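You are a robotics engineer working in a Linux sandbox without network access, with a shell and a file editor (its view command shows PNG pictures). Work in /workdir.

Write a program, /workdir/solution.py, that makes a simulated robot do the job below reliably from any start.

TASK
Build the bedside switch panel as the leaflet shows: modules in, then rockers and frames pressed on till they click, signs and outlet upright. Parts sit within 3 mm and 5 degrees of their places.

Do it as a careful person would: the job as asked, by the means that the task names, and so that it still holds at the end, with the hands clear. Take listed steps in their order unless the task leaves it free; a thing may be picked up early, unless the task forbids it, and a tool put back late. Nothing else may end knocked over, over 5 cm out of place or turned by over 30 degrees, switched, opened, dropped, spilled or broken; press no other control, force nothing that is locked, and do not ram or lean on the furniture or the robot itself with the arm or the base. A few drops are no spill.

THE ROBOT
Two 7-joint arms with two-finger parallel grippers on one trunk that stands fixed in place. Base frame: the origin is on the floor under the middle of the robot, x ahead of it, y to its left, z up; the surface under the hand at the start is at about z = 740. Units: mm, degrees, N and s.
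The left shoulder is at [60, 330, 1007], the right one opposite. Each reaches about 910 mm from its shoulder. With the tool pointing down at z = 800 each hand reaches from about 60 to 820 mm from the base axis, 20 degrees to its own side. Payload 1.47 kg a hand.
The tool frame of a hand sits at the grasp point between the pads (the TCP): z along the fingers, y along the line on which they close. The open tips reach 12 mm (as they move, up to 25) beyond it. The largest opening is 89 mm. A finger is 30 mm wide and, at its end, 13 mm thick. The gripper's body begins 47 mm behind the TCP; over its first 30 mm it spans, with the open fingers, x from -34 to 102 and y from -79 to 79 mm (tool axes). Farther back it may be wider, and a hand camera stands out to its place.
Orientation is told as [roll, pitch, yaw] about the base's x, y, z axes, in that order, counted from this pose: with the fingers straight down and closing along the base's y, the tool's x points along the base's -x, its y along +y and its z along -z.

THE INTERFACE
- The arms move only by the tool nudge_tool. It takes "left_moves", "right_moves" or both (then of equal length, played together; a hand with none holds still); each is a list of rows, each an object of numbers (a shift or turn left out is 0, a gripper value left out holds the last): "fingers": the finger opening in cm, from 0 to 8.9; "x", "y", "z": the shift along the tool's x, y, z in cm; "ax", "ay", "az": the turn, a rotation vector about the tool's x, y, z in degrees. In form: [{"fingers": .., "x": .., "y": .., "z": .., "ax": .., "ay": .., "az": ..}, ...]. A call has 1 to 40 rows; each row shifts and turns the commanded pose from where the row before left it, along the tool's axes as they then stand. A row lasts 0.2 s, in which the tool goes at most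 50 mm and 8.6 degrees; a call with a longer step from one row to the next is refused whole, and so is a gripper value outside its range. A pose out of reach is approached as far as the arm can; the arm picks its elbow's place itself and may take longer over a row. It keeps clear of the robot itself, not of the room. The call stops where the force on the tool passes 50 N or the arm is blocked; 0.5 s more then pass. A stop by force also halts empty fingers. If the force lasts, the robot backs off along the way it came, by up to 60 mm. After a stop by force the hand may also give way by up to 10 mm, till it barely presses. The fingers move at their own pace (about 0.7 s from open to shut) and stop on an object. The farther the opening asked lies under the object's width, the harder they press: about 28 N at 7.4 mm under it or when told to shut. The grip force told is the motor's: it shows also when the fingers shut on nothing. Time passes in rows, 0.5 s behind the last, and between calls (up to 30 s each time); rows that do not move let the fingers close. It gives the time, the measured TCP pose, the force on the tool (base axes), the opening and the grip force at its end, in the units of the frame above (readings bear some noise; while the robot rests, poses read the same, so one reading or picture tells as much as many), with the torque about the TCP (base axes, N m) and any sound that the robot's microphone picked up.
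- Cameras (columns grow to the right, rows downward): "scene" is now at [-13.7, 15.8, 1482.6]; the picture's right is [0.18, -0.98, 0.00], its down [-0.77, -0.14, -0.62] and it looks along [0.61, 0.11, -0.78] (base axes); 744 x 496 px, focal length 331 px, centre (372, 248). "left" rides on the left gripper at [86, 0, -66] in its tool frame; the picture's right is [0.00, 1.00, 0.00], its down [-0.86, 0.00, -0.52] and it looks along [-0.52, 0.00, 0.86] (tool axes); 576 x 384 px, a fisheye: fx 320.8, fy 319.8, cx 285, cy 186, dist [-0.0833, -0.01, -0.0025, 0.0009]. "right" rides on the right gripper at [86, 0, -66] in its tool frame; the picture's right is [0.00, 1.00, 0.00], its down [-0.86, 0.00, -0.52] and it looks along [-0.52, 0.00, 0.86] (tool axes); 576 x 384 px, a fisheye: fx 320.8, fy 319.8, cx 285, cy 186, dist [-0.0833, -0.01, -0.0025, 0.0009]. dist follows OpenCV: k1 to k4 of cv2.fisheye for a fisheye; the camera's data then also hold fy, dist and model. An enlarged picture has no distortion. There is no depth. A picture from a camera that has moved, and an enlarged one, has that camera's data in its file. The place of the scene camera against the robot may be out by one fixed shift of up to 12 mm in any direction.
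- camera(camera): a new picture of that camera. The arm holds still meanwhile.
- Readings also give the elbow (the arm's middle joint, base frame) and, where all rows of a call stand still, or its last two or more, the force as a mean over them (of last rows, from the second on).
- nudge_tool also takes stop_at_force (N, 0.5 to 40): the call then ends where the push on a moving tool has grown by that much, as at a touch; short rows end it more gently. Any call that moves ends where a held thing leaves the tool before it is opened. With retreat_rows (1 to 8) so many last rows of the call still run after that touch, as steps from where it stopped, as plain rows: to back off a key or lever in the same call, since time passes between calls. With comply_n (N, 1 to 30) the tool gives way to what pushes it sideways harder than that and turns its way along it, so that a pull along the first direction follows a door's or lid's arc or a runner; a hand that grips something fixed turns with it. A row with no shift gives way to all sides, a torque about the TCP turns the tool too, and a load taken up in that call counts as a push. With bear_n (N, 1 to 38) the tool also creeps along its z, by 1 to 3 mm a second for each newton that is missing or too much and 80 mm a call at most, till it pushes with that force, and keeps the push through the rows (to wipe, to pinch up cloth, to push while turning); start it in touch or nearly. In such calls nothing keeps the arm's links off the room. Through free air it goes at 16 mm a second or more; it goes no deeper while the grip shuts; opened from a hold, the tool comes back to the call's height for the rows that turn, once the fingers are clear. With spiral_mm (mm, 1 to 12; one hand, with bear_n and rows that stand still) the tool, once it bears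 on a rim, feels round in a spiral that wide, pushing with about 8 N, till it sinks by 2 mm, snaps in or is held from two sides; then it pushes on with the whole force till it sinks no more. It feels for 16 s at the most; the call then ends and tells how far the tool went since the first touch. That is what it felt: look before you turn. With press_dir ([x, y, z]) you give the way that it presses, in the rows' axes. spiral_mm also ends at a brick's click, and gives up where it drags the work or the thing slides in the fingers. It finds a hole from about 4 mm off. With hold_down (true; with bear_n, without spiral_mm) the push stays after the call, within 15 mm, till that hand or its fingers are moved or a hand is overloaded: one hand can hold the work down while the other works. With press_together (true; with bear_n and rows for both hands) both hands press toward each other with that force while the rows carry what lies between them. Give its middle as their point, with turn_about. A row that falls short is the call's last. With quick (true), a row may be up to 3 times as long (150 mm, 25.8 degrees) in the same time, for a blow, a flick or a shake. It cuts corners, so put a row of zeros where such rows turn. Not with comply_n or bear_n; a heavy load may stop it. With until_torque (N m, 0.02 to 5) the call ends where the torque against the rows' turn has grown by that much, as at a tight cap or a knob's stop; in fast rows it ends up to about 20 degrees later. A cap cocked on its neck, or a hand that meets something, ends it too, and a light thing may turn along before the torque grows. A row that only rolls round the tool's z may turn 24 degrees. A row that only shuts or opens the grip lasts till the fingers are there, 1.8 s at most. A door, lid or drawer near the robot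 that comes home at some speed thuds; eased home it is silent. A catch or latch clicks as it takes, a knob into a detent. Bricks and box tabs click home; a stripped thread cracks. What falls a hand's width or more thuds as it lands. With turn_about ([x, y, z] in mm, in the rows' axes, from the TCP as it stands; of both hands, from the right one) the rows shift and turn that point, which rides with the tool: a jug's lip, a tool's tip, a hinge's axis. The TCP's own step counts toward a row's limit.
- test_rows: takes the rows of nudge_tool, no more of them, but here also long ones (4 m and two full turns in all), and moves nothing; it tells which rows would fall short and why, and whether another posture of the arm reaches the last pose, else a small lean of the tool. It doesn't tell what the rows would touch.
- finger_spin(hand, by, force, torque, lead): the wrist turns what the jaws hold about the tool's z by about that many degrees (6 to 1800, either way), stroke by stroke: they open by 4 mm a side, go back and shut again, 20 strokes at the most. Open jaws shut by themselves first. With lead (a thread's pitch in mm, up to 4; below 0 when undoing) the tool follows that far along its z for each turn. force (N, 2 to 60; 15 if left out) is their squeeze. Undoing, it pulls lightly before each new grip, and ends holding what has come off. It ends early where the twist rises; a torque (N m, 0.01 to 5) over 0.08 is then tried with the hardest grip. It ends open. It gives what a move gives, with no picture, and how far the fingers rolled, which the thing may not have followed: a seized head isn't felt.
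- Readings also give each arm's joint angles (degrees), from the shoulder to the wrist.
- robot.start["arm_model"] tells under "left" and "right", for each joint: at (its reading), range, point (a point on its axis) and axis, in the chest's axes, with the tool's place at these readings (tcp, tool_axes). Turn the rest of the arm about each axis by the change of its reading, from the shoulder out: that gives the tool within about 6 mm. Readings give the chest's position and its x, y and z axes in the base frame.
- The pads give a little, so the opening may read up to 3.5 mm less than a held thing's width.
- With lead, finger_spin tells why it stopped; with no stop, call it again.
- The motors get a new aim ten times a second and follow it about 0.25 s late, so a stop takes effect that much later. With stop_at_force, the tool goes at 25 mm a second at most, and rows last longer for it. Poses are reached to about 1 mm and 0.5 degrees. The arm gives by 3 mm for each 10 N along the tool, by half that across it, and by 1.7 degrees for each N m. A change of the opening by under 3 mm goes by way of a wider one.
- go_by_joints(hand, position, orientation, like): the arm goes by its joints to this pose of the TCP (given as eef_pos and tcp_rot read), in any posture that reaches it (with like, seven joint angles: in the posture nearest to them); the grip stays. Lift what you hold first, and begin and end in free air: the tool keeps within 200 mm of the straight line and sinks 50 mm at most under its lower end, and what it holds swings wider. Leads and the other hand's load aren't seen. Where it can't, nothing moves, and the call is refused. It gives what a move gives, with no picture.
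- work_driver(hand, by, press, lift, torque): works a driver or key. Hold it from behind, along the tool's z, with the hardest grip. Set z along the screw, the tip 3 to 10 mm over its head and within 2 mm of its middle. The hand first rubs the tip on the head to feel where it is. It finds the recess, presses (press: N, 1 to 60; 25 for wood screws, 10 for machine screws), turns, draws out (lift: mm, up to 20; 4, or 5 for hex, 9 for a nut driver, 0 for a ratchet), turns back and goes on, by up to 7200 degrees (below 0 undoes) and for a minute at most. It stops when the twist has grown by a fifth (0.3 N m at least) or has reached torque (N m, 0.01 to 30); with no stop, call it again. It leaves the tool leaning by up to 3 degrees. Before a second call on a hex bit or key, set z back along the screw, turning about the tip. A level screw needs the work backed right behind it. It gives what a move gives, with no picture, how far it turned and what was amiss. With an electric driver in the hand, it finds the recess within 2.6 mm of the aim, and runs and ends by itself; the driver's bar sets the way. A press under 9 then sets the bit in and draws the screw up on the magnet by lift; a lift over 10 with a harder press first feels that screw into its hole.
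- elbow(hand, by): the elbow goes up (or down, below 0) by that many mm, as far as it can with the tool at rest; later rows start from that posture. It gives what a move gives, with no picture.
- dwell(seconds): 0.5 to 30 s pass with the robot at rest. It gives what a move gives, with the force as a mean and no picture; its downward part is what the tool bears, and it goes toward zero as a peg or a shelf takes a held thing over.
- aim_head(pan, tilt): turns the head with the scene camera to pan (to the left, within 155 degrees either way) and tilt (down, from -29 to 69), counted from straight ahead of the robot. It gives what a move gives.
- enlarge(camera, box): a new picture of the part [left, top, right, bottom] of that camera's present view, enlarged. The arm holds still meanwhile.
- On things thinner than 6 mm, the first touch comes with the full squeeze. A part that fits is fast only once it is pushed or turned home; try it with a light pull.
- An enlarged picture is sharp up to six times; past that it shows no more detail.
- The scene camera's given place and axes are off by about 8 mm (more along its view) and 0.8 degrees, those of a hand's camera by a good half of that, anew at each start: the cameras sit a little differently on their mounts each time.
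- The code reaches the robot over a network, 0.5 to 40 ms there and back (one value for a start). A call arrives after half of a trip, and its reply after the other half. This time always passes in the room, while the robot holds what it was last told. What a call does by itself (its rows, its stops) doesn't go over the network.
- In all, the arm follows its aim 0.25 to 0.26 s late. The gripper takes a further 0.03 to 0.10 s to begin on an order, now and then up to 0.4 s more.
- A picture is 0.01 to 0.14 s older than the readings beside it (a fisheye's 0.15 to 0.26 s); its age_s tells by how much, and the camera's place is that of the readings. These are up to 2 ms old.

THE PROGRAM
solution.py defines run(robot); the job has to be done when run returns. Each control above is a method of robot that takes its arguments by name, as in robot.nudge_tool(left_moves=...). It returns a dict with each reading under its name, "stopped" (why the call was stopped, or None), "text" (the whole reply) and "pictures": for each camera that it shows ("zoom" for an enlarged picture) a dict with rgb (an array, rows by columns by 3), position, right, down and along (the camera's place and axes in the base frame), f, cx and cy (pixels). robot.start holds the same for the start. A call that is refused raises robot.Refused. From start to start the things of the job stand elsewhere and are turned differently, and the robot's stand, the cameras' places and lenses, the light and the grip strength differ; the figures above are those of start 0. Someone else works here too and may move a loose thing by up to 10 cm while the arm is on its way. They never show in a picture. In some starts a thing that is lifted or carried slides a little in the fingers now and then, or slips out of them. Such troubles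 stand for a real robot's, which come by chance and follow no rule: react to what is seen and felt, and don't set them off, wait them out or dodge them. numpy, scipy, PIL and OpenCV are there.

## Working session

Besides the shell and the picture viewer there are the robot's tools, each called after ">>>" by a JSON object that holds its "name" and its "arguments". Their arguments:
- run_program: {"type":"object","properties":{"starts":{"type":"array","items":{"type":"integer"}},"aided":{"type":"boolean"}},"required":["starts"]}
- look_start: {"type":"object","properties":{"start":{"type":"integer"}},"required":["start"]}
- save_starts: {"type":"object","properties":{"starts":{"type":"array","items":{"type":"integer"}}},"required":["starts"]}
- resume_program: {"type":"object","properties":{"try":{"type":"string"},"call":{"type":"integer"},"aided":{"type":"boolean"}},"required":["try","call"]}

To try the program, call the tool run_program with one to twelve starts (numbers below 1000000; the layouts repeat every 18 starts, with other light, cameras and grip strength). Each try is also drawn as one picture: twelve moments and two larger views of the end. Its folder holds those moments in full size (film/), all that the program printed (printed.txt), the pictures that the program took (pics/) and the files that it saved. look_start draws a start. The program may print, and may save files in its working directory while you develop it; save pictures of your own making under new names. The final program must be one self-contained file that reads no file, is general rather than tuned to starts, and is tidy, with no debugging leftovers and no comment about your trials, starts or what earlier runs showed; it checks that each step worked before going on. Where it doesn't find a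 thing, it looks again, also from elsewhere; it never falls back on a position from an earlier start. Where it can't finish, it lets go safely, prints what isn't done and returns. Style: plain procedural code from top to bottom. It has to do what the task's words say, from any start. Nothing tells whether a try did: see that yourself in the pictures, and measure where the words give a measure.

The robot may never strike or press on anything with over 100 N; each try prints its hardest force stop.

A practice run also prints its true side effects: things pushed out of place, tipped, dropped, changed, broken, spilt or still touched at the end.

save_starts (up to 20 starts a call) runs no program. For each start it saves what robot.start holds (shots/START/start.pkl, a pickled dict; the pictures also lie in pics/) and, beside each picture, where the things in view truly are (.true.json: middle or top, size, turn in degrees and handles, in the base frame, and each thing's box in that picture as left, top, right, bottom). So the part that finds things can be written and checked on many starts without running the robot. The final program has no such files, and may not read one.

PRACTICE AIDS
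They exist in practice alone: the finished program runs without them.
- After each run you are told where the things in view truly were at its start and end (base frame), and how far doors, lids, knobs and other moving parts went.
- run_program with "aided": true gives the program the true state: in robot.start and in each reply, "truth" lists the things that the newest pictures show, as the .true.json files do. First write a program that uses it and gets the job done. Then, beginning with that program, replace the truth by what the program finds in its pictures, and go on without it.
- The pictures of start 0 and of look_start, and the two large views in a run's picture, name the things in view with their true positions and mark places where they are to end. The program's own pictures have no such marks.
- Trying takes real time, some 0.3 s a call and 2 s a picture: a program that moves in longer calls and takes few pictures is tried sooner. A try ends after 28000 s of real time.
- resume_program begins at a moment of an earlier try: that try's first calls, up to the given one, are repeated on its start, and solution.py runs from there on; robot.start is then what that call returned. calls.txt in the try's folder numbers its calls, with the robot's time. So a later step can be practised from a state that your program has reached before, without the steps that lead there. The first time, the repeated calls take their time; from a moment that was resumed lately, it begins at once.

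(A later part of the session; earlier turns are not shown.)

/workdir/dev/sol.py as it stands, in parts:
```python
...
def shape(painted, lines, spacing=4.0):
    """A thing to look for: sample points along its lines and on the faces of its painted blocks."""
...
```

>>> {"name": "run_program", "arguments": {"starts": [2016,2035,2054,2073,2092,2111,2130,2149,2168,2187,2206,2225]}}

```text
start 2016: the program ran to its end; ended at 1375 s after 973 calls; force stops 0; side effects: none; picture: runs/034_start2016/film.png
truly, at the start (base frame, mm): wide switch module middle [550.0, 354.0, 767.0], turned 79.0 degrees; wide switch module middle [548.0, -15.0, 767.0], turned -90.0 degrees; wide switch module middle [685.0, 423.0, 763.0], turned 149.0 degrees; wide switch module middle [706.0, 85.0, 755.0], turned -178.0 degrees; narrow switch module middle [706.0, 346.0, 749.0], turned 37.0 degrees; narrow switch module middle [530.0, 120.0, 767.0], turned -90.0 degrees; narrow switch module middle [445.0, 557.0, 752.0], turned 100.0 degrees; outlet module middle [548.0, -93.0, 768.0], turned -90.0 degrees; wide rocker middle [668.0, -156.0, 754.0], turned -98.0 degrees; wide rocker middle [628.0, 280.0, 754.0], turned -90.0 degrees; wide rocker middle [660.0, -102.0, 754.0], turned -109.0 degrees; wide rocker middle [642.0, 216.0, 754.0], turned -135.0 degrees; narrow rocker middle [620.0, 397.0, 754.0], turned 164.0 degrees; narrow rocker middle [618.0, 144.0, 754.0], turned -124.0 degrees; narrow rocker middle [543.0, 72.0, 754.0], turned 127.0 degrees; cover frame middle [425.0, 425.0, 756.0], turned -90.0 degrees
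truly, at the end (base frame, mm): wide switch module middle [430.0, 259.0, 773.0], turned 90.0 degrees; wide switch module middle [430.0, 170.0, 773.0], turned -90.0 degrees; wide switch module middle [430.0, 289.0, 773.0], turned 90.0 degrees; wide switch module middle [430.0, 200.0, 773.0], turned 90.0 degrees; narrow switch module middle [430.0, 96.0, 773.0], turned 90.0 degrees; narrow switch module middle [430.0, 75.0, 773.0], turned -90.0 degrees; narrow switch module middle [430.0, 116.0, 773.0], turned -90.0 degrees; outlet module middle [430.0, 6.0, 774.0], turned -90.0 degrees; wide rocker middle [430.0, 289.0, 790.0], turned -90.0 degrees; wide rocker middle [430.0, 259.0, 790.0], turned -90.0 degrees; wide rocker middle [430.0, 200.0, 790.0], turned -90.0 degrees; wide rocker middle [430.0, 170.0, 790.0], turned -90.0 degrees; narrow rocker middle [430.0, 116.0, 790.0], turned -90.0 degrees; narrow rocker middle [430.0, 96.0, 790.0], turned -90.0 degrees; narrow rocker middle [430.0, 75.0, 790.0], turned -90.0 degrees; cover frame middle [430.0, 185.0, 784.0], turned 90.0 degrees
Slipped out of the fingers: wide module
Slipped out of the fingers: narrow module
The panel is built.

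start 2035: the program ran to its end; ended at 943 s after 726 calls; force stops 0; side effects: none; picture: runs/034_start2035/film.png
truly, at the start (base frame, mm): wide switch module middle [763.0, 354.0, 757.0], turned -74.0 degrees; wide switch module middle [696.0, -160.0, 767.0], turned -144.0 degrees; wide switch module middle [440.0, 322.0, 767.0], turned -92.0 degrees; wide switch module middle [705.0, 146.0, 767.0], turned 85.0 degrees; narrow switch module middle [642.0, 125.0, 767.0], turned 28.0 degrees; narrow switch module middle [522.0, 332.0, 767.0], turned -116.0 degrees; narrow switch module middle [388.0, 50.0, 757.0], turned -8.0 degrees; outlet module middle [598.0, -143.0, 768.0], turned -90.0 degrees; wide rocker middle [725.0, 8.0, 752.0], turned -90.0 degrees; wide rocker middle [692.0, 331.0, 754.0], turned -145.0 degrees; wide rocker middle [805.0, -189.0, 744.0], turned 154.0 degrees; wide rocker middle [604.0, 192.0, 754.0], turned 75.0 degrees; narrow rocker middle [542.0, 386.0, 754.0], turned -108.0 degrees; narrow rocker middle [607.0, 50.0, 754.0], turned -103.0 degrees; narrow rocker middle [732.0, 67.0, 751.0], turned 115.0 degrees; cover frame middle [435.0, 440.0, 756.0], turned -160.0 degrees
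truly, at the end (base frame, mm): wide switch module middle [480.0, 239.0, 773.0], turned -90.0 degrees; wide switch module middle [479.0, 120.0, 773.0], turned -90.0 degrees; wide switch module middle [479.0, 209.0, 773.0], turned -90.0 degrees; wide switch module middle [479.0, 150.0, 773.0], turned 90.0 degrees; narrow switch module middle [480.0, 46.0, 773.0], turned -90.0 degrees; narrow switch module middle [480.0, 65.0, 773.0], turned -90.0 degrees; narrow switch module middle [480.0, 25.0, 773.0], turned 89.0 degrees; outlet module middle [480.0, -43.0, 774.0], turned -90.0 degrees; wide rocker middle [480.0, 239.0, 790.0], turned -91.0 degrees; wide rocker middle [479.0, 209.0, 790.0], turned -91.0 degrees; wide rocker middle [479.0, 150.0, 790.0], turned -90.0 degrees; wide rocker middle [479.0, 120.0, 790.0], turned -90.0 degrees; narrow rocker middle [480.0, 65.0, 790.0], turned -90.0 degrees; narrow rocker middle [480.0, 46.0, 790.0], turned -90.0 degrees; narrow rocker middle [480.0, 25.0, 790.0], turned -89.0 degrees; cover frame middle [480.0, 223.0, 784.0], turned 89.0 degrees
The panel is built.

start 2054: the program ran to its end; ended at 927 s after 715 calls; force stops 0; side effects: none; picture: runs/034_start2054/film.png
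truly, at the start (base frame, mm): wide switch module middle [591.0, 131.0, 757.0], turned 173.0 degrees; wide switch module middle [430.0, -196.0, 767.0], turned 77.0 degrees; wide switch module middle [398.0, 239.0, 767.0], turned -103.0 degrees; wide switch module middle [561.0, -54.0, 767.0], turned 131.0 degrees; narrow switch module middle [344.0, 357.0, 753.0], turned -76.0 degrees; narrow switch module middle [476.0, -71.0, 767.0], turned -173.0 degrees; narrow switch module middle [418.0, 92.0, 767.0], turned 178.0 degrees; outlet module middle [590.0, -385.0, 764.0], turned 23.0 degrees; wide rocker middle [434.0, -144.0, 754.0], turned -80.0 degrees; wide rocker middle [477.0, 141.0, 754.0], turned -49.0 degrees; wide rocker middle [524.0, -161.0, 754.0], turned 73.0 degrees; wide rocker middle [495.0, 22.0, 754.0], turned 151.0 degrees; narrow rocker middle [561.0, 297.0, 754.0], turned -16.0 degrees; narrow rocker middle [514.0, -355.0, 754.0], turned 43.0 degrees; narrow rocker middle [447.0, -284.0, 754.0], turned 41.0 degrees; cover frame middle [284.0, 222.0, 756.0], turned 179.0 degrees
truly, at the end (base frame, mm): wide switch module middle [330.0, 58.0, 773.0], turned -90.0 degrees; wide switch module middle [330.0, -31.0, 773.0], turned -90.0 degrees; wide switch module middle [330.0, 88.0, 773.0], turned -90.0 degrees; wide switch module middle [330.0, -1.0, 773.0], turned 90.0 degrees; narrow switch module middle [330.0, -85.0, 773.0], turned 91.0 degrees; narrow switch module middle [330.0, -124.0, 773.0], turned 90.0 degrees; narrow switch module middle [330.0, -105.0, 773.0], turned -90.0 degrees; outlet module middle [330.0, -193.0, 774.0], turned -90.0 degrees; wide rocker middle [330.0, 88.0, 790.0], turned -90.0 degrees; wide rocker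 middle [330.0, 58.0, 790.0], turned -90.0 degrees; wide rocker middle [330.0, -1.0, 790.0], turned -91.0 degrees; wide rocker middle [330.0, -31.0, 790.0], turned -90.0 degrees; narrow rocker middle [330.0, -85.0, 790.0], turned -90.0 degrees; narrow rocker middle [330.0, -105.0, 790.0], turned -90.0 degrees; narrow rocker middle [330.0, -124.0, 790.0], turned -90.0 degrees; cover frame middle [330.0, -16.0, 784.0], turned 90.0 degrees
The panel is built.

start 2073: the program ran to its end; ended at 840 s after 642 calls; force stops 0; side effects: none; picture: runs/034_start2073/film.png
truly, at the start (base frame, mm): wide switch module middle [548.0, 132.0, 767.0], turned -90.0 degrees; wide switch module middle [689.0, -60.0, 757.0], turned 169.0 degrees; wide switch module middle [534.0, 349.0, 767.0], turned 88.0 degrees; wide switch module middle [548.0, 2.0, 767.0], turned -90.0 degrees; narrow switch module middle [612.0, 271.0, 767.0], turned 88.0 degrees; narrow switch module middle [562.0, 55.0, 767.0], turned 173.0 degrees; narrow switch module middle [548.0, 202.0, 767.0], turned -90.0 degrees; outlet module middle [403.0, -285.0, 768.0], turned -77.0 degrees; wide rocker middle [639.0, -52.0, 754.0], turned -9.0 degrees; wide rocker middle [624.0, 315.0, 754.0], turned -88.0 degrees; wide rocker middle [522.0, -64.0, 754.0], turned 179.0 degrees; wide rocker middle [663.0, 151.0, 754.0], turned -11.0 degrees; narrow rocker middle [434.0, 451.0, 754.0], turned 81.0 degrees; narrow rocker middle [651.0, -249.0, 754.0], turned 20.0 degrees; narrow rocker middle [644.0, 27.0, 754.0], turned -173.0 degrees; cover frame middle [425.0, 375.0, 756.0], turned -90.0 degrees
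truly, at the end (base frame, mm): wide switch module middle [431.0, 209.0, 773.0], turned -90.0 degrees; wide switch module middle [430.0, 120.0, 773.0], turned -90.0 degrees; wide switch module middle [431.0, 239.0, 773.0], turned 90.0 degrees; wide switch module middle [430.0, 150.0, 773.0], turned -90.0 degrees; narrow switch module middle [430.0, 65.0, 773.0], turned 90.0 degrees; narrow switch module middle [430.0, 25.0, 773.0], turned 89.0 degrees; narrow switch module middle [430.0, 45.0, 773.0], turned -90.0 degrees; outlet module middle [430.0, -44.0, 774.0], turned -90.0 degrees; wide rocker middle [431.0, 239.0, 790.0], turned -90.0 degrees; wide rocker middle [431.0, 209.0, 790.0], turned -90.0 degrees; wide rocker middle [430.0, 150.0, 790.0], turned -90.0 degrees; wide rocker middle [430.0, 120.0, 790.0], turned -90.0 degrees; narrow rocker middle [430.0, 65.0, 790.0], turned -90.0 degrees; narrow rocker middle [430.0, 45.0, 790.0], turned -90.0 degrees; narrow rocker middle [430.0, 25.0, 790.0], turned -90.0 degrees; cover frame middle [430.0, 135.0, 784.0], turned -90.0 degrees
Slipped out of the fingers: orange rocker
The panel is built.

start 2092: the program ran to its end; ended at 1126 s after 812 calls; force stops 0; side effects: none; picture: runs/034_start2092/film.png
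truly, at the start (base frame, mm): wide switch module middle [432.0, -28.0, 767.0], turned 115.0 degrees; wide switch module middle [516.0, -319.0, 767.0], turned 107.0 degrees; wide switch module middle [521.0, 94.0, 767.0], turned 29.0 degrees; wide switch module middle [525.0, -140.0, 767.0], turned -5.0 degrees; narrow switch module middle [448.0, 117.0, 767.0], turned -90.0 degrees; narrow switch module middle [456.0, -162.0, 767.0], turned -2.0 degrees; narrow switch module middle [587.0, 252.0, 762.0], turned 55.0 degrees; outlet module middle [487.0, -246.0, 768.0], turned -107.0 degrees; wide rocker middle [286.0, -300.0, 754.0], turned 9.0 degrees; wide rocker middle [446.0, 53.0, 754.0], turned 73.0 degrees; wide rocker middle [589.0, -333.0, 750.0], turned -54.0 degrees; wide rocker middle [572.0, 19.0, 753.0], turned 33.0 degrees; narrow rocker middle [412.0, 202.0, 754.0], turned 103.0 degrees; narrow rocker middle [579.0, -419.0, 749.0], turned 180.0 degrees; narrow rocker middle [582.0, -186.0, 751.0], turned -117.0 degrees; cover frame middle [293.0, 246.0, 756.0], turned 42.0 degrees
truly, at the end (base frame, mm): wide switch module middle [330.0, 59.0, 773.0], turned 90.0 degrees; wide switch module middle [330.0, -31.0, 773.0], turned 91.0 degrees; wide switch module middle [330.0, 89.0, 773.0], turned 90.0 degrees; wide switch module middle [330.0, -1.0, 773.0], turned 90.0 degrees; narrow switch module middle [330.0, -104.0, 773.0], turned -90.0 degrees; narrow switch module middle [330.0, -124.0, 773.0], turned -90.0 degrees; narrow switch module middle [330.0, -84.0, 773.0], turned -90.0 degrees; outlet module middle [331.0, -193.0, 774.0], turned -90.0 degrees; wide rocker middle [330.0, 89.0, 790.0], turned -90.0 degrees; wide rocker middle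 [330.0, 59.0, 790.0], turned -90.0 degrees; wide rocker middle [330.0, -1.0, 790.0], turned -90.0 degrees; wide rocker middle [330.0, -31.0, 790.0], turned -90.0 degrees; narrow rocker middle [330.0, -84.0, 790.0], turned -90.0 degrees; narrow rocker middle [330.0, -104.0, 790.0], turned -90.0 degrees; narrow rocker middle [330.0, -124.0, 790.0], turned -90.0 degrees; cover frame middle [330.0, -15.0, 784.0], turned -90.0 degrees
The panel is built.

start 2111: the program ran to its end; ended at 977 s after 779 calls; force stops 0; side effects: none; picture: runs/034_start2111/film.png
truly, at the start (base frame, mm): wide switch module middle [448.0, 132.0, 767.0], turned -90.0 degrees; wide switch module middle [563.0, -276.0, 767.0], turned 11.0 degrees; wide switch module middle [566.0, 271.0, 767.0], turned -165.0 degrees; wide switch module middle [454.0, 196.0, 767.0], turned 38.0 degrees; narrow switch module middle [482.0, 287.0, 767.0], turned -170.0 degrees; narrow switch module middle [545.0, 175.0, 767.0], turned -120.0 degrees; narrow switch module middle [237.0, 111.0, 757.0], turned 16.0 degrees; outlet module middle [455.0, -102.0, 768.0], turned 113.0 degrees; wide rocker middle [558.0, -25.0, 754.0], turned -146.0 degrees; wide rocker middle [568.0, 35.0, 754.0], turned 83.0 degrees; wide rocker middle [577.0, -97.0, 752.0], turned 124.0 degrees; wide rocker middle [605.0, 144.0, 744.0], turned -6.0 degrees; narrow rocker middle [565.0, 400.0, 754.0], turned -56.0 degrees; narrow rocker middle [638.0, -177.0, 744.0], turned 142.0 degrees; narrow rocker middle [534.0, -203.0, 754.0], turned -80.0 degrees; cover frame middle [325.0, 436.0, 756.0], turned -75.0 degrees
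truly, at the end (base frame, mm): wide switch module middle [329.0, 151.0, 773.0], turned -91.0 degrees; wide switch module middle [330.0, 121.0, 773.0], turned 91.0 degrees; wide switch module middle [329.0, 241.0, 773.0], turned -90.0 degrees; wide switch module middle [329.0, 210.0, 773.0], turned -90.0 degrees; narrow switch module middle [330.0, 67.0, 773.0], turned 90.0 degrees; narrow switch module middle [330.0, 47.0, 773.0], turned -90.0 degrees; narrow switch module middle [330.0, 27.0, 773.0], turned 90.0 degrees; outlet module middle [330.0, -42.0, 774.0], turned -90.0 degrees; wide rocker middle [329.0, 241.0, 790.0], turned -90.0 degrees; wide rocker middle [329.0, 210.0, 790.0], turned -90.0 degrees; wide rocker middle [329.0, 151.0, 790.0], turned -89.0 degrees; wide rocker middle [330.0, 121.0, 790.0], turned -90.0 degrees; narrow rocker middle [330.0, 67.0, 790.0], turned -90.0 degrees; narrow rocker middle [330.0, 47.0, 790.0], turned -90.0 degrees; narrow rocker middle [330.0, 27.0, 790.0], turned -90.0 degrees; cover frame middle [329.0, 225.0, 784.0], turned -90.0 degrees
The panel is built.

start 2130: the program ran to its end; ended at 986 s after 772 calls; force stops 0; side effects: none; picture: runs/034_start2130/film.png
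truly, at the start (base frame, mm): wide switch module middle [519.0, 11.0, 767.0], turned 54.0 degrees; wide switch module middle [522.0, -182.0, 767.0], turned 110.0 degrees; wide switch module middle [548.0, 275.0, 767.0], turned -23.0 degrees; wide switch module middle [459.0, -182.0, 767.0], turned 6.0 degrees; narrow switch module middle [419.0, 75.0, 767.0], turned -12.0 degrees; narrow switch module middle [589.0, -123.0, 762.0], turned 94.0 degrees; narrow switch module middle [448.0, 7.0, 767.0], turned 176.0 degrees; outlet module middle [448.0, -293.0, 768.0], turned -90.0 degrees; wide rocker middle [518.0, -66.0, 754.0], turned 66.0 degrees; wide rocker middle [528.0, 80.0, 754.0], turned -90.0 degrees; wide rocker middle [594.0, -277.0, 744.0], turned 175.0 degrees; wide rocker middle [591.0, 42.0, 744.0], turned -178.0 degrees; narrow rocker middle [619.0, 206.0, 744.0], turned -31.0 degrees; narrow rocker middle [563.0, -388.0, 754.0], turned 126.0 degrees; narrow rocker middle [586.0, -32.0, 744.0], turned -16.0 degrees; cover frame middle [285.0, 219.0, 756.0], turned -18.0 degrees
truly, at the end (base frame, mm): wide switch module middle [330.0, 58.0, 773.0], turned 90.0 degrees; wide switch module middle [330.0, -1.0, 773.0], turned 90.0 degrees; wide switch module middle [330.0, 88.0, 773.0], turned -90.0 degrees; wide switch module middle [330.0, -31.0, 773.0], turned 90.0 degrees; narrow switch module middle [330.0, -84.0, 773.0], turned 90.0 degrees; narrow switch module middle [330.0, -124.0, 773.0], turned 90.0 degrees; narrow switch module middle [330.0, -104.0, 773.0], turned -90.0 degrees; outlet module middle [330.0, -193.0, 774.0], turned -90.0 degrees; wide rocker middle [330.0, 88.0, 790.0], turned -90.0 degrees; wide rocker middle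 [330.0, 58.0, 790.0], turned -90.0 degrees; wide rocker middle [330.0, -1.0, 790.0], turned -90.0 degrees; wide rocker middle [330.0, -31.0, 790.0], turned -90.0 degrees; narrow rocker middle [330.0, -84.0, 790.0], turned -90.0 degrees; narrow rocker middle [330.0, -104.0, 790.0], turned -90.0 degrees; narrow rocker middle [330.0, -124.0, 790.0], turned -90.0 degrees; cover frame middle [330.0, -15.0, 784.0], turned -90.0 degrees
The panel is built.

start 2149: the program ran to its end; ended at 850 s after 682 calls; force stops 0; side effects: none; picture: runs/034_start2149/film.png
truly, at the start (base frame, mm): wide switch module middle [642.0, 152.0, 767.0], turned -107.0 degrees; wide switch module middle [548.0, -65.0, 767.0], turned -90.0 degrees; wide switch module middle [548.0, 332.0, 767.0], turned -90.0 degrees; wide switch module middle [548.0, 2.0, 767.0], turned -90.0 degrees; narrow switch module middle [668.0, 444.0, 767.0], turned -8.0 degrees; narrow switch module middle [561.0, 78.0, 767.0], turned -62.0 degrees; narrow switch module middle [335.0, 160.0, 757.0], turned 172.0 degrees; outlet module middle [652.0, -65.0, 768.0], turned 176.0 degrees; wide rocker middle [645.0, 45.0, 754.0], turned -105.0 degrees; wide rocker middle [539.0, 221.0, 754.0], turned -106.0 degrees; wide rocker middle [660.0, -7.0, 754.0], turned -97.0 degrees; wide rocker middle [652.0, 214.0, 754.0], turned 79.0 degrees; narrow rocker middle [389.0, 461.0, 754.0], turned -23.0 degrees; narrow rocker middle [674.0, -191.0, 753.0], turned 92.0 degrees; narrow rocker middle [666.0, 374.0, 754.0], turned -133.0 degrees; cover frame middle [425.0, 375.0, 756.0], turned -90.0 degrees
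truly, at the end (base frame, mm): wide switch module middle [430.0, 207.0, 773.0], turned -90.0 degrees; wide switch module middle [430.0, 119.0, 773.0], turned -90.0 degrees; wide switch module middle [430.0, 238.0, 773.0], turned -90.0 degrees; wide switch module middle [430.0, 149.0, 773.0], turned -90.0 degrees; narrow switch module middle [430.0, 65.0, 773.0], turned -90.0 degrees; narrow switch module middle [430.0, 24.0, 773.0], turned -90.0 degrees; narrow switch module middle [430.0, 45.0, 773.0], turned 90.0 degrees; outlet module middle [430.0, -44.0, 774.0], turned -90.0 degrees; wide rocker middle [430.0, 238.0, 790.0], turned -90.0 degrees; wide rocker middle [430.0, 207.0, 790.0], turned -90.0 degrees; wide rocker middle [430.0, 149.0, 790.0], turned -90.0 degrees; wide rocker middle [430.0, 119.0, 790.0], turned -90.0 degrees; narrow rocker middle [430.0, 65.0, 790.0], turned -90.0 degrees; narrow rocker middle [430.0, 45.0, 790.0], turned -90.0 degrees; narrow rocker middle [430.0, 24.0, 790.0], turned -91.0 degrees; cover frame middle [430.0, 134.0, 784.0], turned -90.0 degrees
The panel is built.

start 2168: the program ran to its end; ended at 961 s after 755 calls; force stops 0; side effects: none; picture: runs/034_start2168/film.png
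truly, at the start (base frame, mm): wide switch module middle [448.0, 132.0, 767.0], turned -90.0 degrees; wide switch module middle [448.0, -65.0, 767.0], turned -90.0 degrees; wide switch module middle [464.0, 241.0, 767.0], turned -148.0 degrees; wide switch module middle [509.0, 37.0, 767.0], turned -83.0 degrees; narrow switch module middle [551.0, 358.0, 767.0], turned 29.0 degrees; narrow switch module middle [534.0, -23.0, 767.0], turned -143.0 degrees; narrow switch module middle [594.0, 17.0, 757.0], turned 5.0 degrees; outlet module middle [377.0, -296.0, 768.0], turned -126.0 degrees; wide rocker middle [449.0, -122.0, 754.0], turned 165.0 degrees; wide rocker middle [449.0, 60.0, 754.0], turned -176.0 degrees; wide rocker middle [521.0, -306.0, 752.0], turned 59.0 degrees; wide rocker middle [568.0, 165.0, 754.0], turned 41.0 degrees; narrow rocker middle [488.0, 314.0, 754.0], turned -106.0 degrees; narrow rocker middle [604.0, -180.0, 744.0], turned 60.0 degrees; narrow rocker middle [528.0, 90.0, 754.0], turned -90.0 degrees; cover frame middle [320.0, 400.0, 756.0], turned -54.0 degrees
truly, at the end (base frame, mm): wide switch module middle [331.0, 209.0, 773.0], turned -90.0 degrees; wide switch module middle [330.0, 120.0, 773.0], turned -89.0 degrees; wide switch module middle [330.0, 239.0, 773.0], turned -90.0 degrees; wide switch module middle [330.0, 150.0, 773.0], turned -90.0 degrees; narrow switch module middle [330.0, 66.0, 773.0], turned -89.0 degrees; narrow switch module middle [330.0, 25.0, 773.0], turned -90.0 degrees; narrow switch module middle [330.0, 46.0, 773.0], turned 90.0 degrees; outlet module middle [331.0, -44.0, 774.0], turned -90.0 degrees; wide rocker middle [330.0, 239.0, 790.0], turned -90.0 degrees; wide rocker middle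 [331.0, 209.0, 790.0], turned -90.0 degrees; wide rocker middle [330.0, 150.0, 790.0], turned -90.0 degrees; wide rocker middle [330.0, 120.0, 790.0], turned -90.0 degrees; narrow rocker middle [330.0, 66.0, 790.0], turned -90.0 degrees; narrow rocker middle [330.0, 46.0, 790.0], turned -90.0 degrees; narrow rocker middle [330.0, 25.0, 790.0], turned -90.0 degrees; cover frame middle [330.0, 135.0, 784.0], turned -90.0 degrees
Slipped out of the fingers: narrow module
The panel is built.

start 2187: the program ran to its end; ended at 910 s after 693 calls; force stops 0; side effects: none; picture: runs/034_start2187/film.png
truly, at the start (base frame, mm): wide switch module middle [502.0, -84.0, 767.0], turned -157.0 degrees; wide switch module middle [614.0, -12.0, 767.0], turned -147.0 degrees; wide switch module middle [433.0, 435.0, 767.0], turned -115.0 degrees; wide switch module middle [498.0, 52.0, 767.0], turned -90.0 degrees; narrow switch module middle [660.0, 444.0, 749.0], turned -27.0 degrees; narrow switch module middle [536.0, 123.0, 767.0], turned -64.0 degrees; narrow switch module middle [658.0, 351.0, 749.0], turned 176.0 degrees; outlet module middle [394.0, -244.0, 768.0], turned -40.0 degrees; wide rocker middle [612.0, 82.0, 754.0], turned 130.0 degrees; wide rocker middle [616.0, 286.0, 754.0], turned 19.0 degrees; wide rocker middle [568.0, -92.0, 754.0], turned 39.0 degrees; wide rocker middle [525.0, 201.0, 754.0], turned -112.0 degrees; narrow rocker middle [543.0, 393.0, 754.0], turned -71.0 degrees; narrow rocker middle [635.0, -139.0, 744.0], turned -177.0 degrees; narrow rocker middle [607.0, 154.0, 754.0], turned -40.0 degrees; cover frame middle [339.0, 461.0, 756.0], turned 82.0 degrees
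truly, at the end (base frame, mm): wide switch module middle [380.0, 169.0, 773.0], turned -90.0 degrees; wide switch module middle [380.0, 199.0, 773.0], turned -90.0 degrees; wide switch module middle [380.0, 288.0, 773.0], turned -90.0 degrees; wide switch module middle [381.0, 258.0, 773.0], turned -90.0 degrees; narrow switch module middle [380.0, 115.0, 773.0], turned -91.0 degrees; narrow switch module middle [380.0, 75.0, 773.0], turned -90.0 degrees; narrow switch module middle [380.0, 95.0, 773.0], turned 90.0 degrees; outlet module middle [380.0, 7.0, 774.0], turned -90.0 degrees; wide rocker middle [380.0, 288.0, 790.0], turned -90.0 degrees; wide rocker middle [381.0, 258.0, 790.0], turned -90.0 degrees; wide rocker middle [380.0, 199.0, 790.0], turned -90.0 degrees; wide rocker middle [380.0, 169.0, 790.0], turned -90.0 degrees; narrow rocker middle [380.0, 115.0, 790.0], turned -90.0 degrees; narrow rocker middle [380.0, 95.0, 790.0], turned -90.0 degrees; narrow rocker middle [380.0, 75.0, 790.0], turned -90.0 degrees; cover frame middle [380.0, 184.0, 784.0], turned 90.0 degrees
The panel is built.

start 2206: the program ran to its end; ended at 836 s after 660 calls; force stops 0; side effects: none; picture: runs/034_start2206/film.png
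truly, at the start (base frame, mm): wide switch module middle [548.0, 132.0, 767.0], turned -90.0 degrees; wide switch module middle [548.0, -65.0, 767.0], turned -90.0 degrees; wide switch module middle [667.0, 360.0, 767.0], turned 9.0 degrees; wide switch module middle [557.0, 19.0, 767.0], turned -2.0 degrees; narrow switch module middle [639.0, 106.0, 767.0], turned -4.0 degrees; narrow switch module middle [548.0, 67.0, 767.0], turned -90.0 degrees; narrow switch module middle [548.0, 202.0, 767.0], turned -90.0 degrees; outlet module middle [633.0, -151.0, 768.0], turned -8.0 degrees; wide rocker middle [664.0, 16.0, 754.0], turned -2.0 degrees; wide rocker middle [697.0, 130.0, 744.0], turned 176.0 degrees; wide rocker middle [682.0, -231.0, 751.0], turned 119.0 degrees; wide rocker middle [621.0, 198.0, 754.0], turned -115.0 degrees; narrow rocker middle [666.0, 273.0, 754.0], turned 100.0 degrees; narrow rocker middle [642.0, -76.0, 754.0], turned -44.0 degrees; narrow rocker middle [594.0, 319.0, 754.0], turned -65.0 degrees; cover frame middle [451.0, 416.0, 756.0], turned 162.0 degrees
truly, at the end (base frame, mm): wide switch module middle [430.0, 209.0, 773.0], turned -90.0 degrees; wide switch module middle [429.0, 119.0, 773.0], turned -90.0 degrees; wide switch module middle [430.0, 239.0, 773.0], turned -91.0 degrees; wide switch module middle [429.0, 149.0, 773.0], turned 89.0 degrees; narrow switch module middle [429.0, 45.0, 773.0], turned -91.0 degrees; narrow switch module middle [428.0, 26.0, 773.0], turned -90.0 degrees; narrow switch module middle [429.0, 65.0, 773.0], turned -90.0 degrees; outlet module middle [428.0, -44.0, 774.0], turned -90.0 degrees; wide rocker middle [430.0, 239.0, 790.0], turned -90.0 degrees; wide rocker middle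 [430.0, 209.0, 790.0], turned -90.0 degrees; wide rocker middle [429.0, 149.0, 790.0], turned -90.0 degrees; wide rocker middle [429.0, 119.0, 790.0], turned -91.0 degrees; narrow rocker middle [429.0, 65.0, 790.0], turned -90.0 degrees; narrow rocker middle [429.0, 45.0, 790.0], turned -90.0 degrees; narrow rocker middle [428.0, 26.0, 790.0], turned -90.0 degrees; cover frame middle [429.0, 134.0, 784.0], turned 90.0 degrees
The panel is built.

start 2225: the program ran to its end; ended at 961 s after 742 calls; force stops 0; side effects: none; picture: runs/034_start2225/film.png
truly, at the start (base frame, mm): wide switch module middle [606.0, 134.0, 767.0], turned 157.0 degrees; wide switch module middle [758.0, 14.0, 755.0], turned -159.0 degrees; wide switch module middle [581.0, 348.0, 767.0], turned 99.0 degrees; wide switch module middle [663.0, 270.0, 767.0], turned 137.0 degrees; narrow switch module middle [648.0, 372.0, 767.0], turned -179.0 degrees; narrow switch module middle [583.0, 56.0, 767.0], turned 140.0 degrees; narrow switch module middle [738.0, 466.0, 762.0], turned 115.0 degrees; outlet module middle [594.0, -33.0, 768.0], turned 144.0 degrees; wide rocker middle [727.0, 78.0, 752.0], turned 18.0 degrees; wide rocker middle [589.0, 251.0, 754.0], turned 131.0 degrees; wide rocker middle [735.0, -187.0, 750.0], turned -85.0 degrees; wide rocker middle [708.0, 152.0, 754.0], turned -5.0 degrees; narrow rocker middle [731.0, 342.0, 749.0], turned -7.0 degrees; narrow rocker middle [713.0, -108.0, 754.0], turned 92.0 degrees; narrow rocker middle [675.0, 34.0, 754.0], turned 171.0 degrees; cover frame middle [500.0, 462.0, 756.0], turned -36.0 degrees
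truly, at the end (base frame, mm): wide switch module middle [480.0, 200.0, 773.0], turned 90.0 degrees; wide switch module middle [480.0, 289.0, 773.0], turned 90.0 degrees; wide switch module middle [480.0, 259.0, 773.0], turned 90.0 degrees; narrow switch module middle [480.0, 95.0, 773.0], turned 91.0 degrees; narrow switch module middle [480.0, 76.0, 773.0], turned 90.0 degrees; narrow switch module middle [480.0, 115.0, 773.0], turned 90.0 degrees; outlet module middle [480.0, 7.0, 774.0], turned -90.0 degrees; wide rocker middle [480.0, 289.0, 790.0], turned -90.0 degrees; wide rocker middle [480.0, 259.0, 790.0], turned -90.0 degrees; wide rocker middle [480.0, 200.0, 790.0], turned -90.0 degrees; wide rocker middle [480.0, 169.0, 790.0], turned -90.0 degrees; narrow rocker middle [480.0, 115.0, 790.0], turned -90.0 degrees; narrow rocker middle [480.0, 95.0, 790.0], turned -91.0 degrees; narrow rocker middle [480.0, 76.0, 790.0], turned -91.0 degrees; cover frame middle [480.0, 184.0, 784.0], turned -90.0 degrees; cover frame middle [480.0, 95.0, 784.0], turned 90.0 degrees
The panel is built.
```

```bash
cd /workdir; cp solution.py dev/final_034.py; cat dev/ends.py; python3 dev/ends.py 034; ls runs/034_start2016 runs/034_start2016/film | head -50
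```

```text
"""contact sheet of the panels at the end: ends.py 025"""
import sys,glob,cv2,numpy as np
ims=[]
for r in sorted(sum([glob.glob(f'/workdir/runs/{a}_*') for a in sys.argv[1:]],[])):
    im=cv2.imread(sorted(glob.glob(r+'/film/*.png'))[-1]); h=cv2.cvtColor(im,cv2.COLOR_BGR2HSV).astype(float)
    f=lambda m:cv2.blur(m.astype(np.float32),(61,21))
    s=(h[...,1]>110)&(h[...,2]>70)
    m=np.minimum.reduce([f(s&(abs(h[...,0]-c)<12)) for c in (66,105,16)]); m[:im.shape[0]//3]=0
    y,x=np.nonzero(m>=m.max()*.9); c=(x.mean()+28,y.mean())
    cut=cv2.resize(cv2.getRectSubPix(im,(150,56),c),None,fx=4,fy=4,interpolation=cv2.INTER_CUBIC); cv2.putText(cut,r.split('/')[-1],(3,16),0,.6,(0,255,255),2); ims.append(cut)
ims+=[ims[0]*0]*(len(ims)%2)
cv2.imwrite('/workdir/pics/ends.png',np.vstack([np.hstack(ims[k:k+2]) for k in range(0,len(ims),2)]))
runs/034_start2016:
calls.txt
film
film.png
pics
printed.txt
solution.py

runs/034_start2016/film:
00_0s.png
01_32s.png
02_99s.png
03_145s.png
04_218s.png
05_335s.png
06_509s.png
07_698s.png
08_859s.png
09_1005s.png
10_1238s.png
11_1375s.png
```

View /workdir/pics/ends.png

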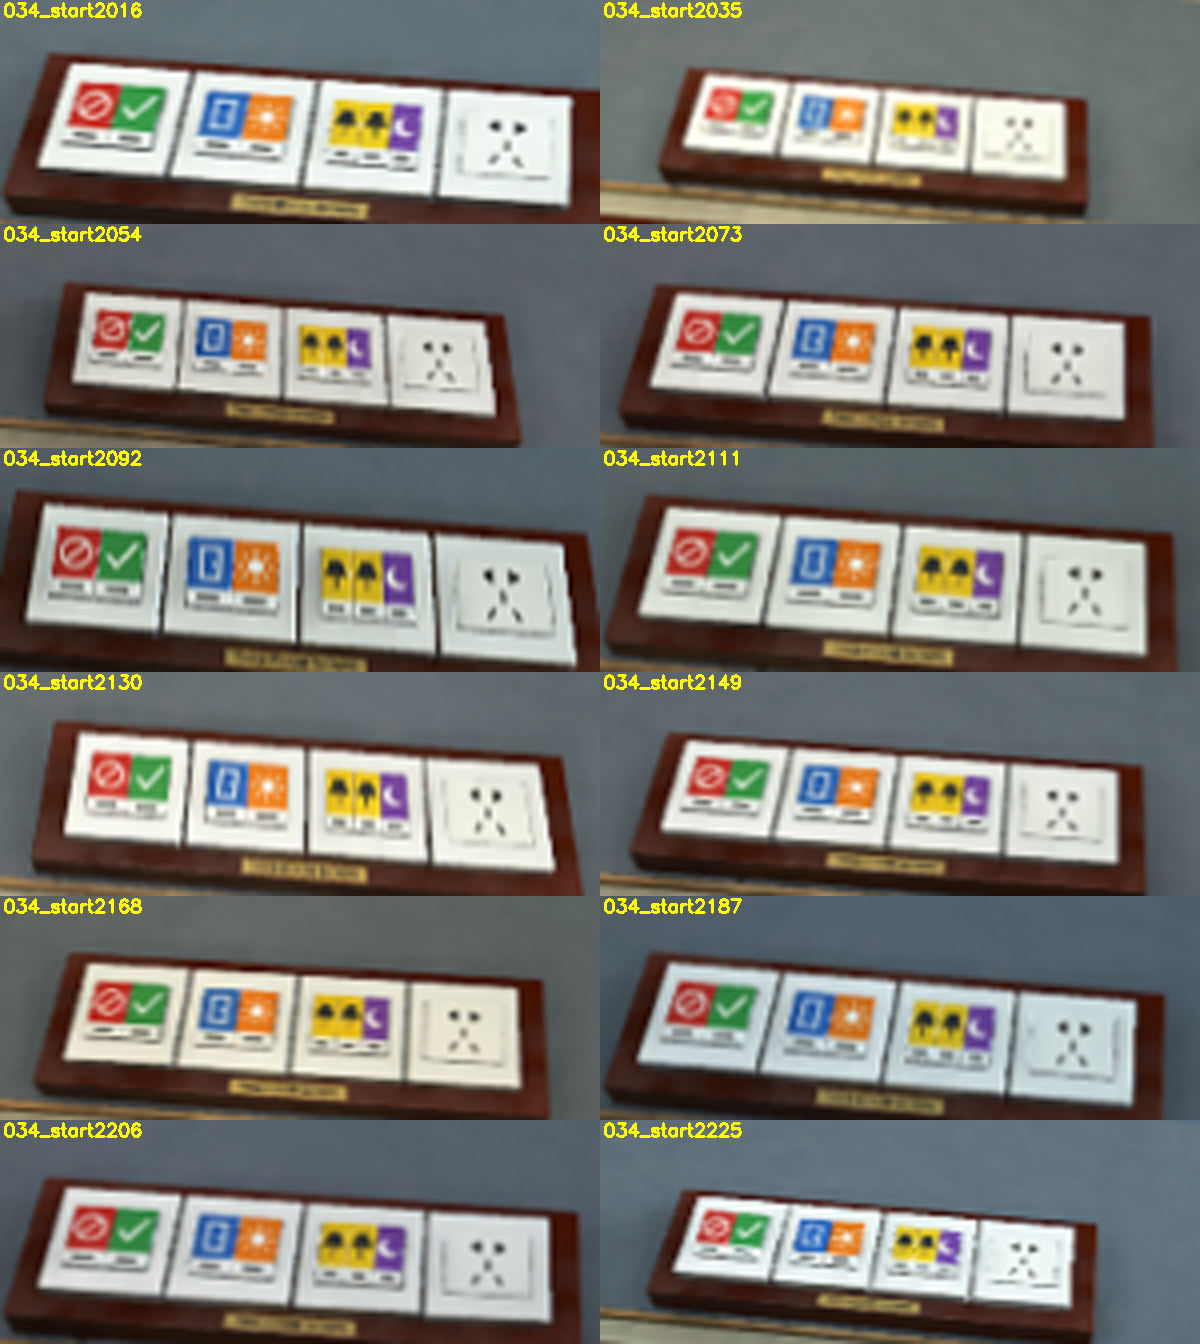

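View /workdir/runs/034_start2016/film.png

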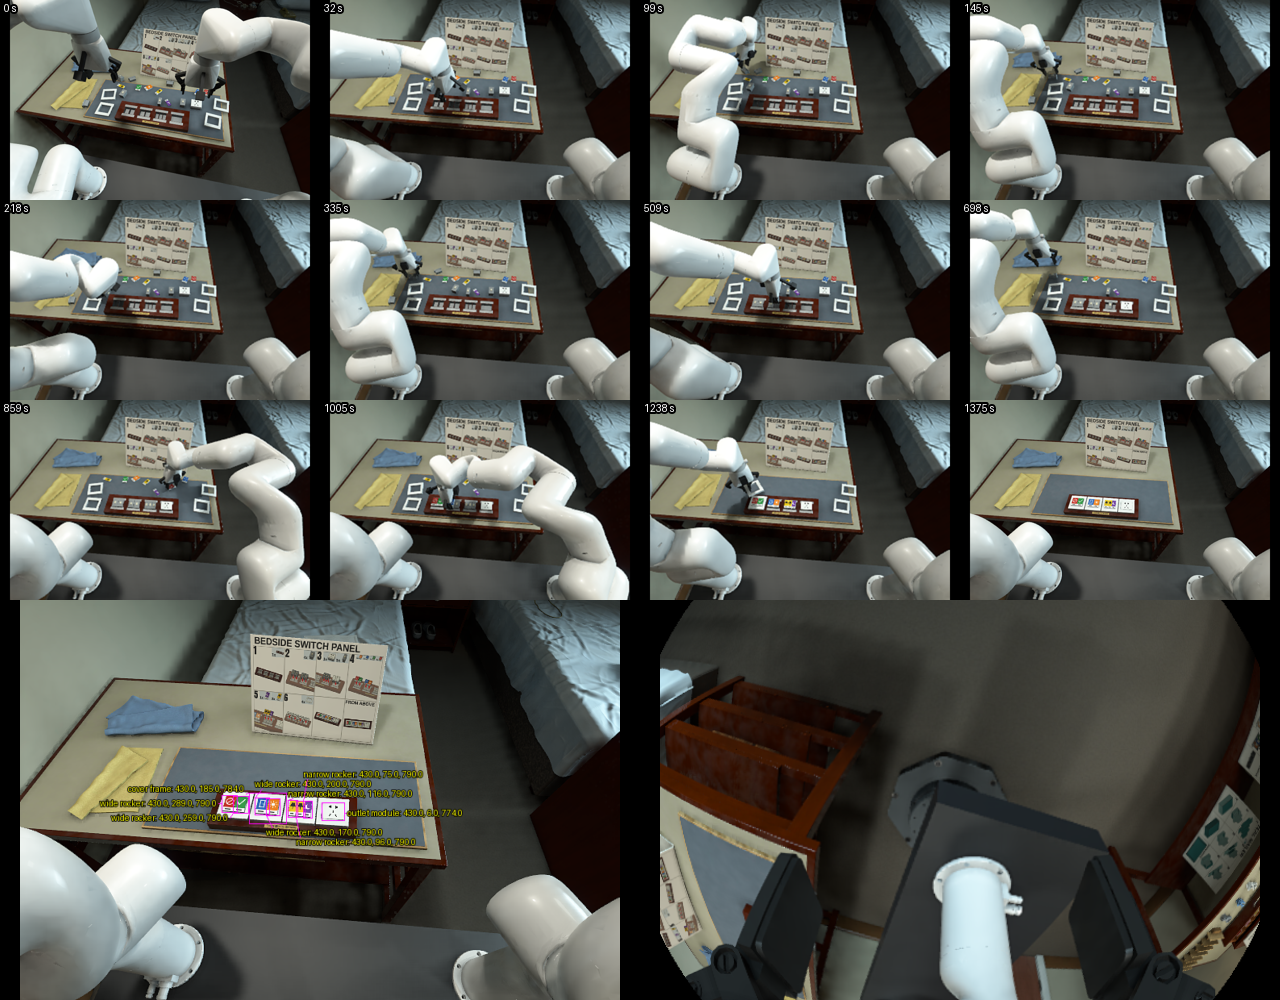

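```bash
cd /workdir; head -c 1500 runs/034_start2016/calls.txt; echo; grep -i -c "snap" runs/034_start2016/calls.txt; cat runs/034_start2016/printed.txt; ls runs/034_start2016/pics | head -30; ls runs/034_start2016/pics | wc -l; du -sh runs; df -h /workdir | tail -1
```

```text
1 3.6 s go_by_joints
2 7.2 s go_by_joints
3 8.3 s aim_head
4 8.4 s camera
5 8.4 s enlarge
6 8.5 s enlarge
7 8.5 s enlarge
8 8.6 s enlarge
9 8.7 s enlarge
10 8.7 s enlarge
11 8.8 s enlarge
12 8.8 s enlarge
13 8.9 s enlarge
14 12.2 s go_by_joints
15 13.6 s go_by_joints
16 15.6 s go_by_joints
17 16.7 s dwell
18 16.7 s enlarge
19 20.1 s go_by_joints
20 22.4 s go_by_joints
21 23.4 s dwell
22 23.4 s enlarge
23 26.1 s go_by_joints
24 27.4 s go_by_joints
25 28.5 s dwell
26 28.5 s enlarge
27 31.5 s go_by_joints
28 32.6 s dwell
29 32.6 s enlarge
30 34.7 s go_by_joints
31 36.9 s go_by_joints
32 38.2 s go_by_joints
33 39.6 s go_by_joints
34 41.2 s go_by_joints
35 42.7 s go_by_joints
36 44.1 s go_by_joints
37 45.1 s dwell
38 45.1 s enlarge
39 47.3 s go_by_joints
40 48.7 s go_by_joints
41 49.7 s dwell
42 49.7 s enlarge
43 52.1 s go_by_joints
44 53.7 s go_by_joints
45 54.7 s dwell
46 54.7 s enlarge
47 57.8 s go_by_joints
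48 58.8 s dwell
49 58.8 s enlarge
50 61.5 s go_by_joints
51 62.9 s go_by_joints
52 64.4 s go_by_joints
53 65.8 s go_by_joints
54 81.6 s go_by_joints
55 83.6 s go_by_joints
56 85.2 s go_by_joints
57 86.2 s dwell
58 86.3 s enlarge
59 92.4 s nudge_tool
60 93.1 s go_by_joints
61 95.5 s nudge_tool
62 96.4 s nudge_tool
63 97.4 s nudge_tool
64 98.5 s nudge_tool
65 100.5 s nudge_tool
66 101.6 s nudge_tool
67 102.6 s go_by_joints
68 103.7 s dwell
69 103.7 s enlarge
70 108.9 s go_by_joints
71 109.9 s dwell
72 109.9 s enlarge
73 112.5 s nudge_tool
74 113.2 s go_by_joints
75 115.5 s nu
0
Slipped out of the fingers: wide module
Slipped out of the fingers: narrow module
The panel is built.
000_left.json
000_left.png
000_right.json
000_right.png
000_scene.json
000_scene.png
005_scene.json
005_scene.png
006_zoom.json
006_zoom.png
007_zoom.json
007_zoom.png
008_zoom.json
008_zoom.png
009_zoom.json
009_zoom.png
010_zoom.json
010_zoom.png
011_zoom.json
011_zoom.png
012_zoom.json
012_zoom.png
013_zoom.json
013_zoom.png
014_zoom.json
014_zoom.png
020_zoom.json
020_zoom.png
025_zoom.json
025_zoom.png
246
4.9G	runs
/dev/vda        252G  6.5G   75G   8% /
```

```bash
cd /workdir; python3 - <<'E'
import glob,cv2,numpy as np
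rows=[]
for r in sorted(glob.glob('runs/034_*')):
    ims=[cv2.imread(f'{r}/pics/{k:03d}_zoom.png') for k in (7,)]
    im=ims[0]; im=cv2.resize(im,(520,int(520*im.shape[0]/im.shape[1])),interpolation=cv2.INTER_AREA)
    cv2.putText(im,r[-4:],(3,16),0,.6,(0,255,255),2); rows.append(im[:340])
h=min(i.shape[0] for i in rows)
cv2.imwrite('pics/leaflets.png',np.vstack([np.hstack([i[:h] for i in rows[k:k+3]]) for k in range(0,12,3)]))
E
```

```text
(no output)
```

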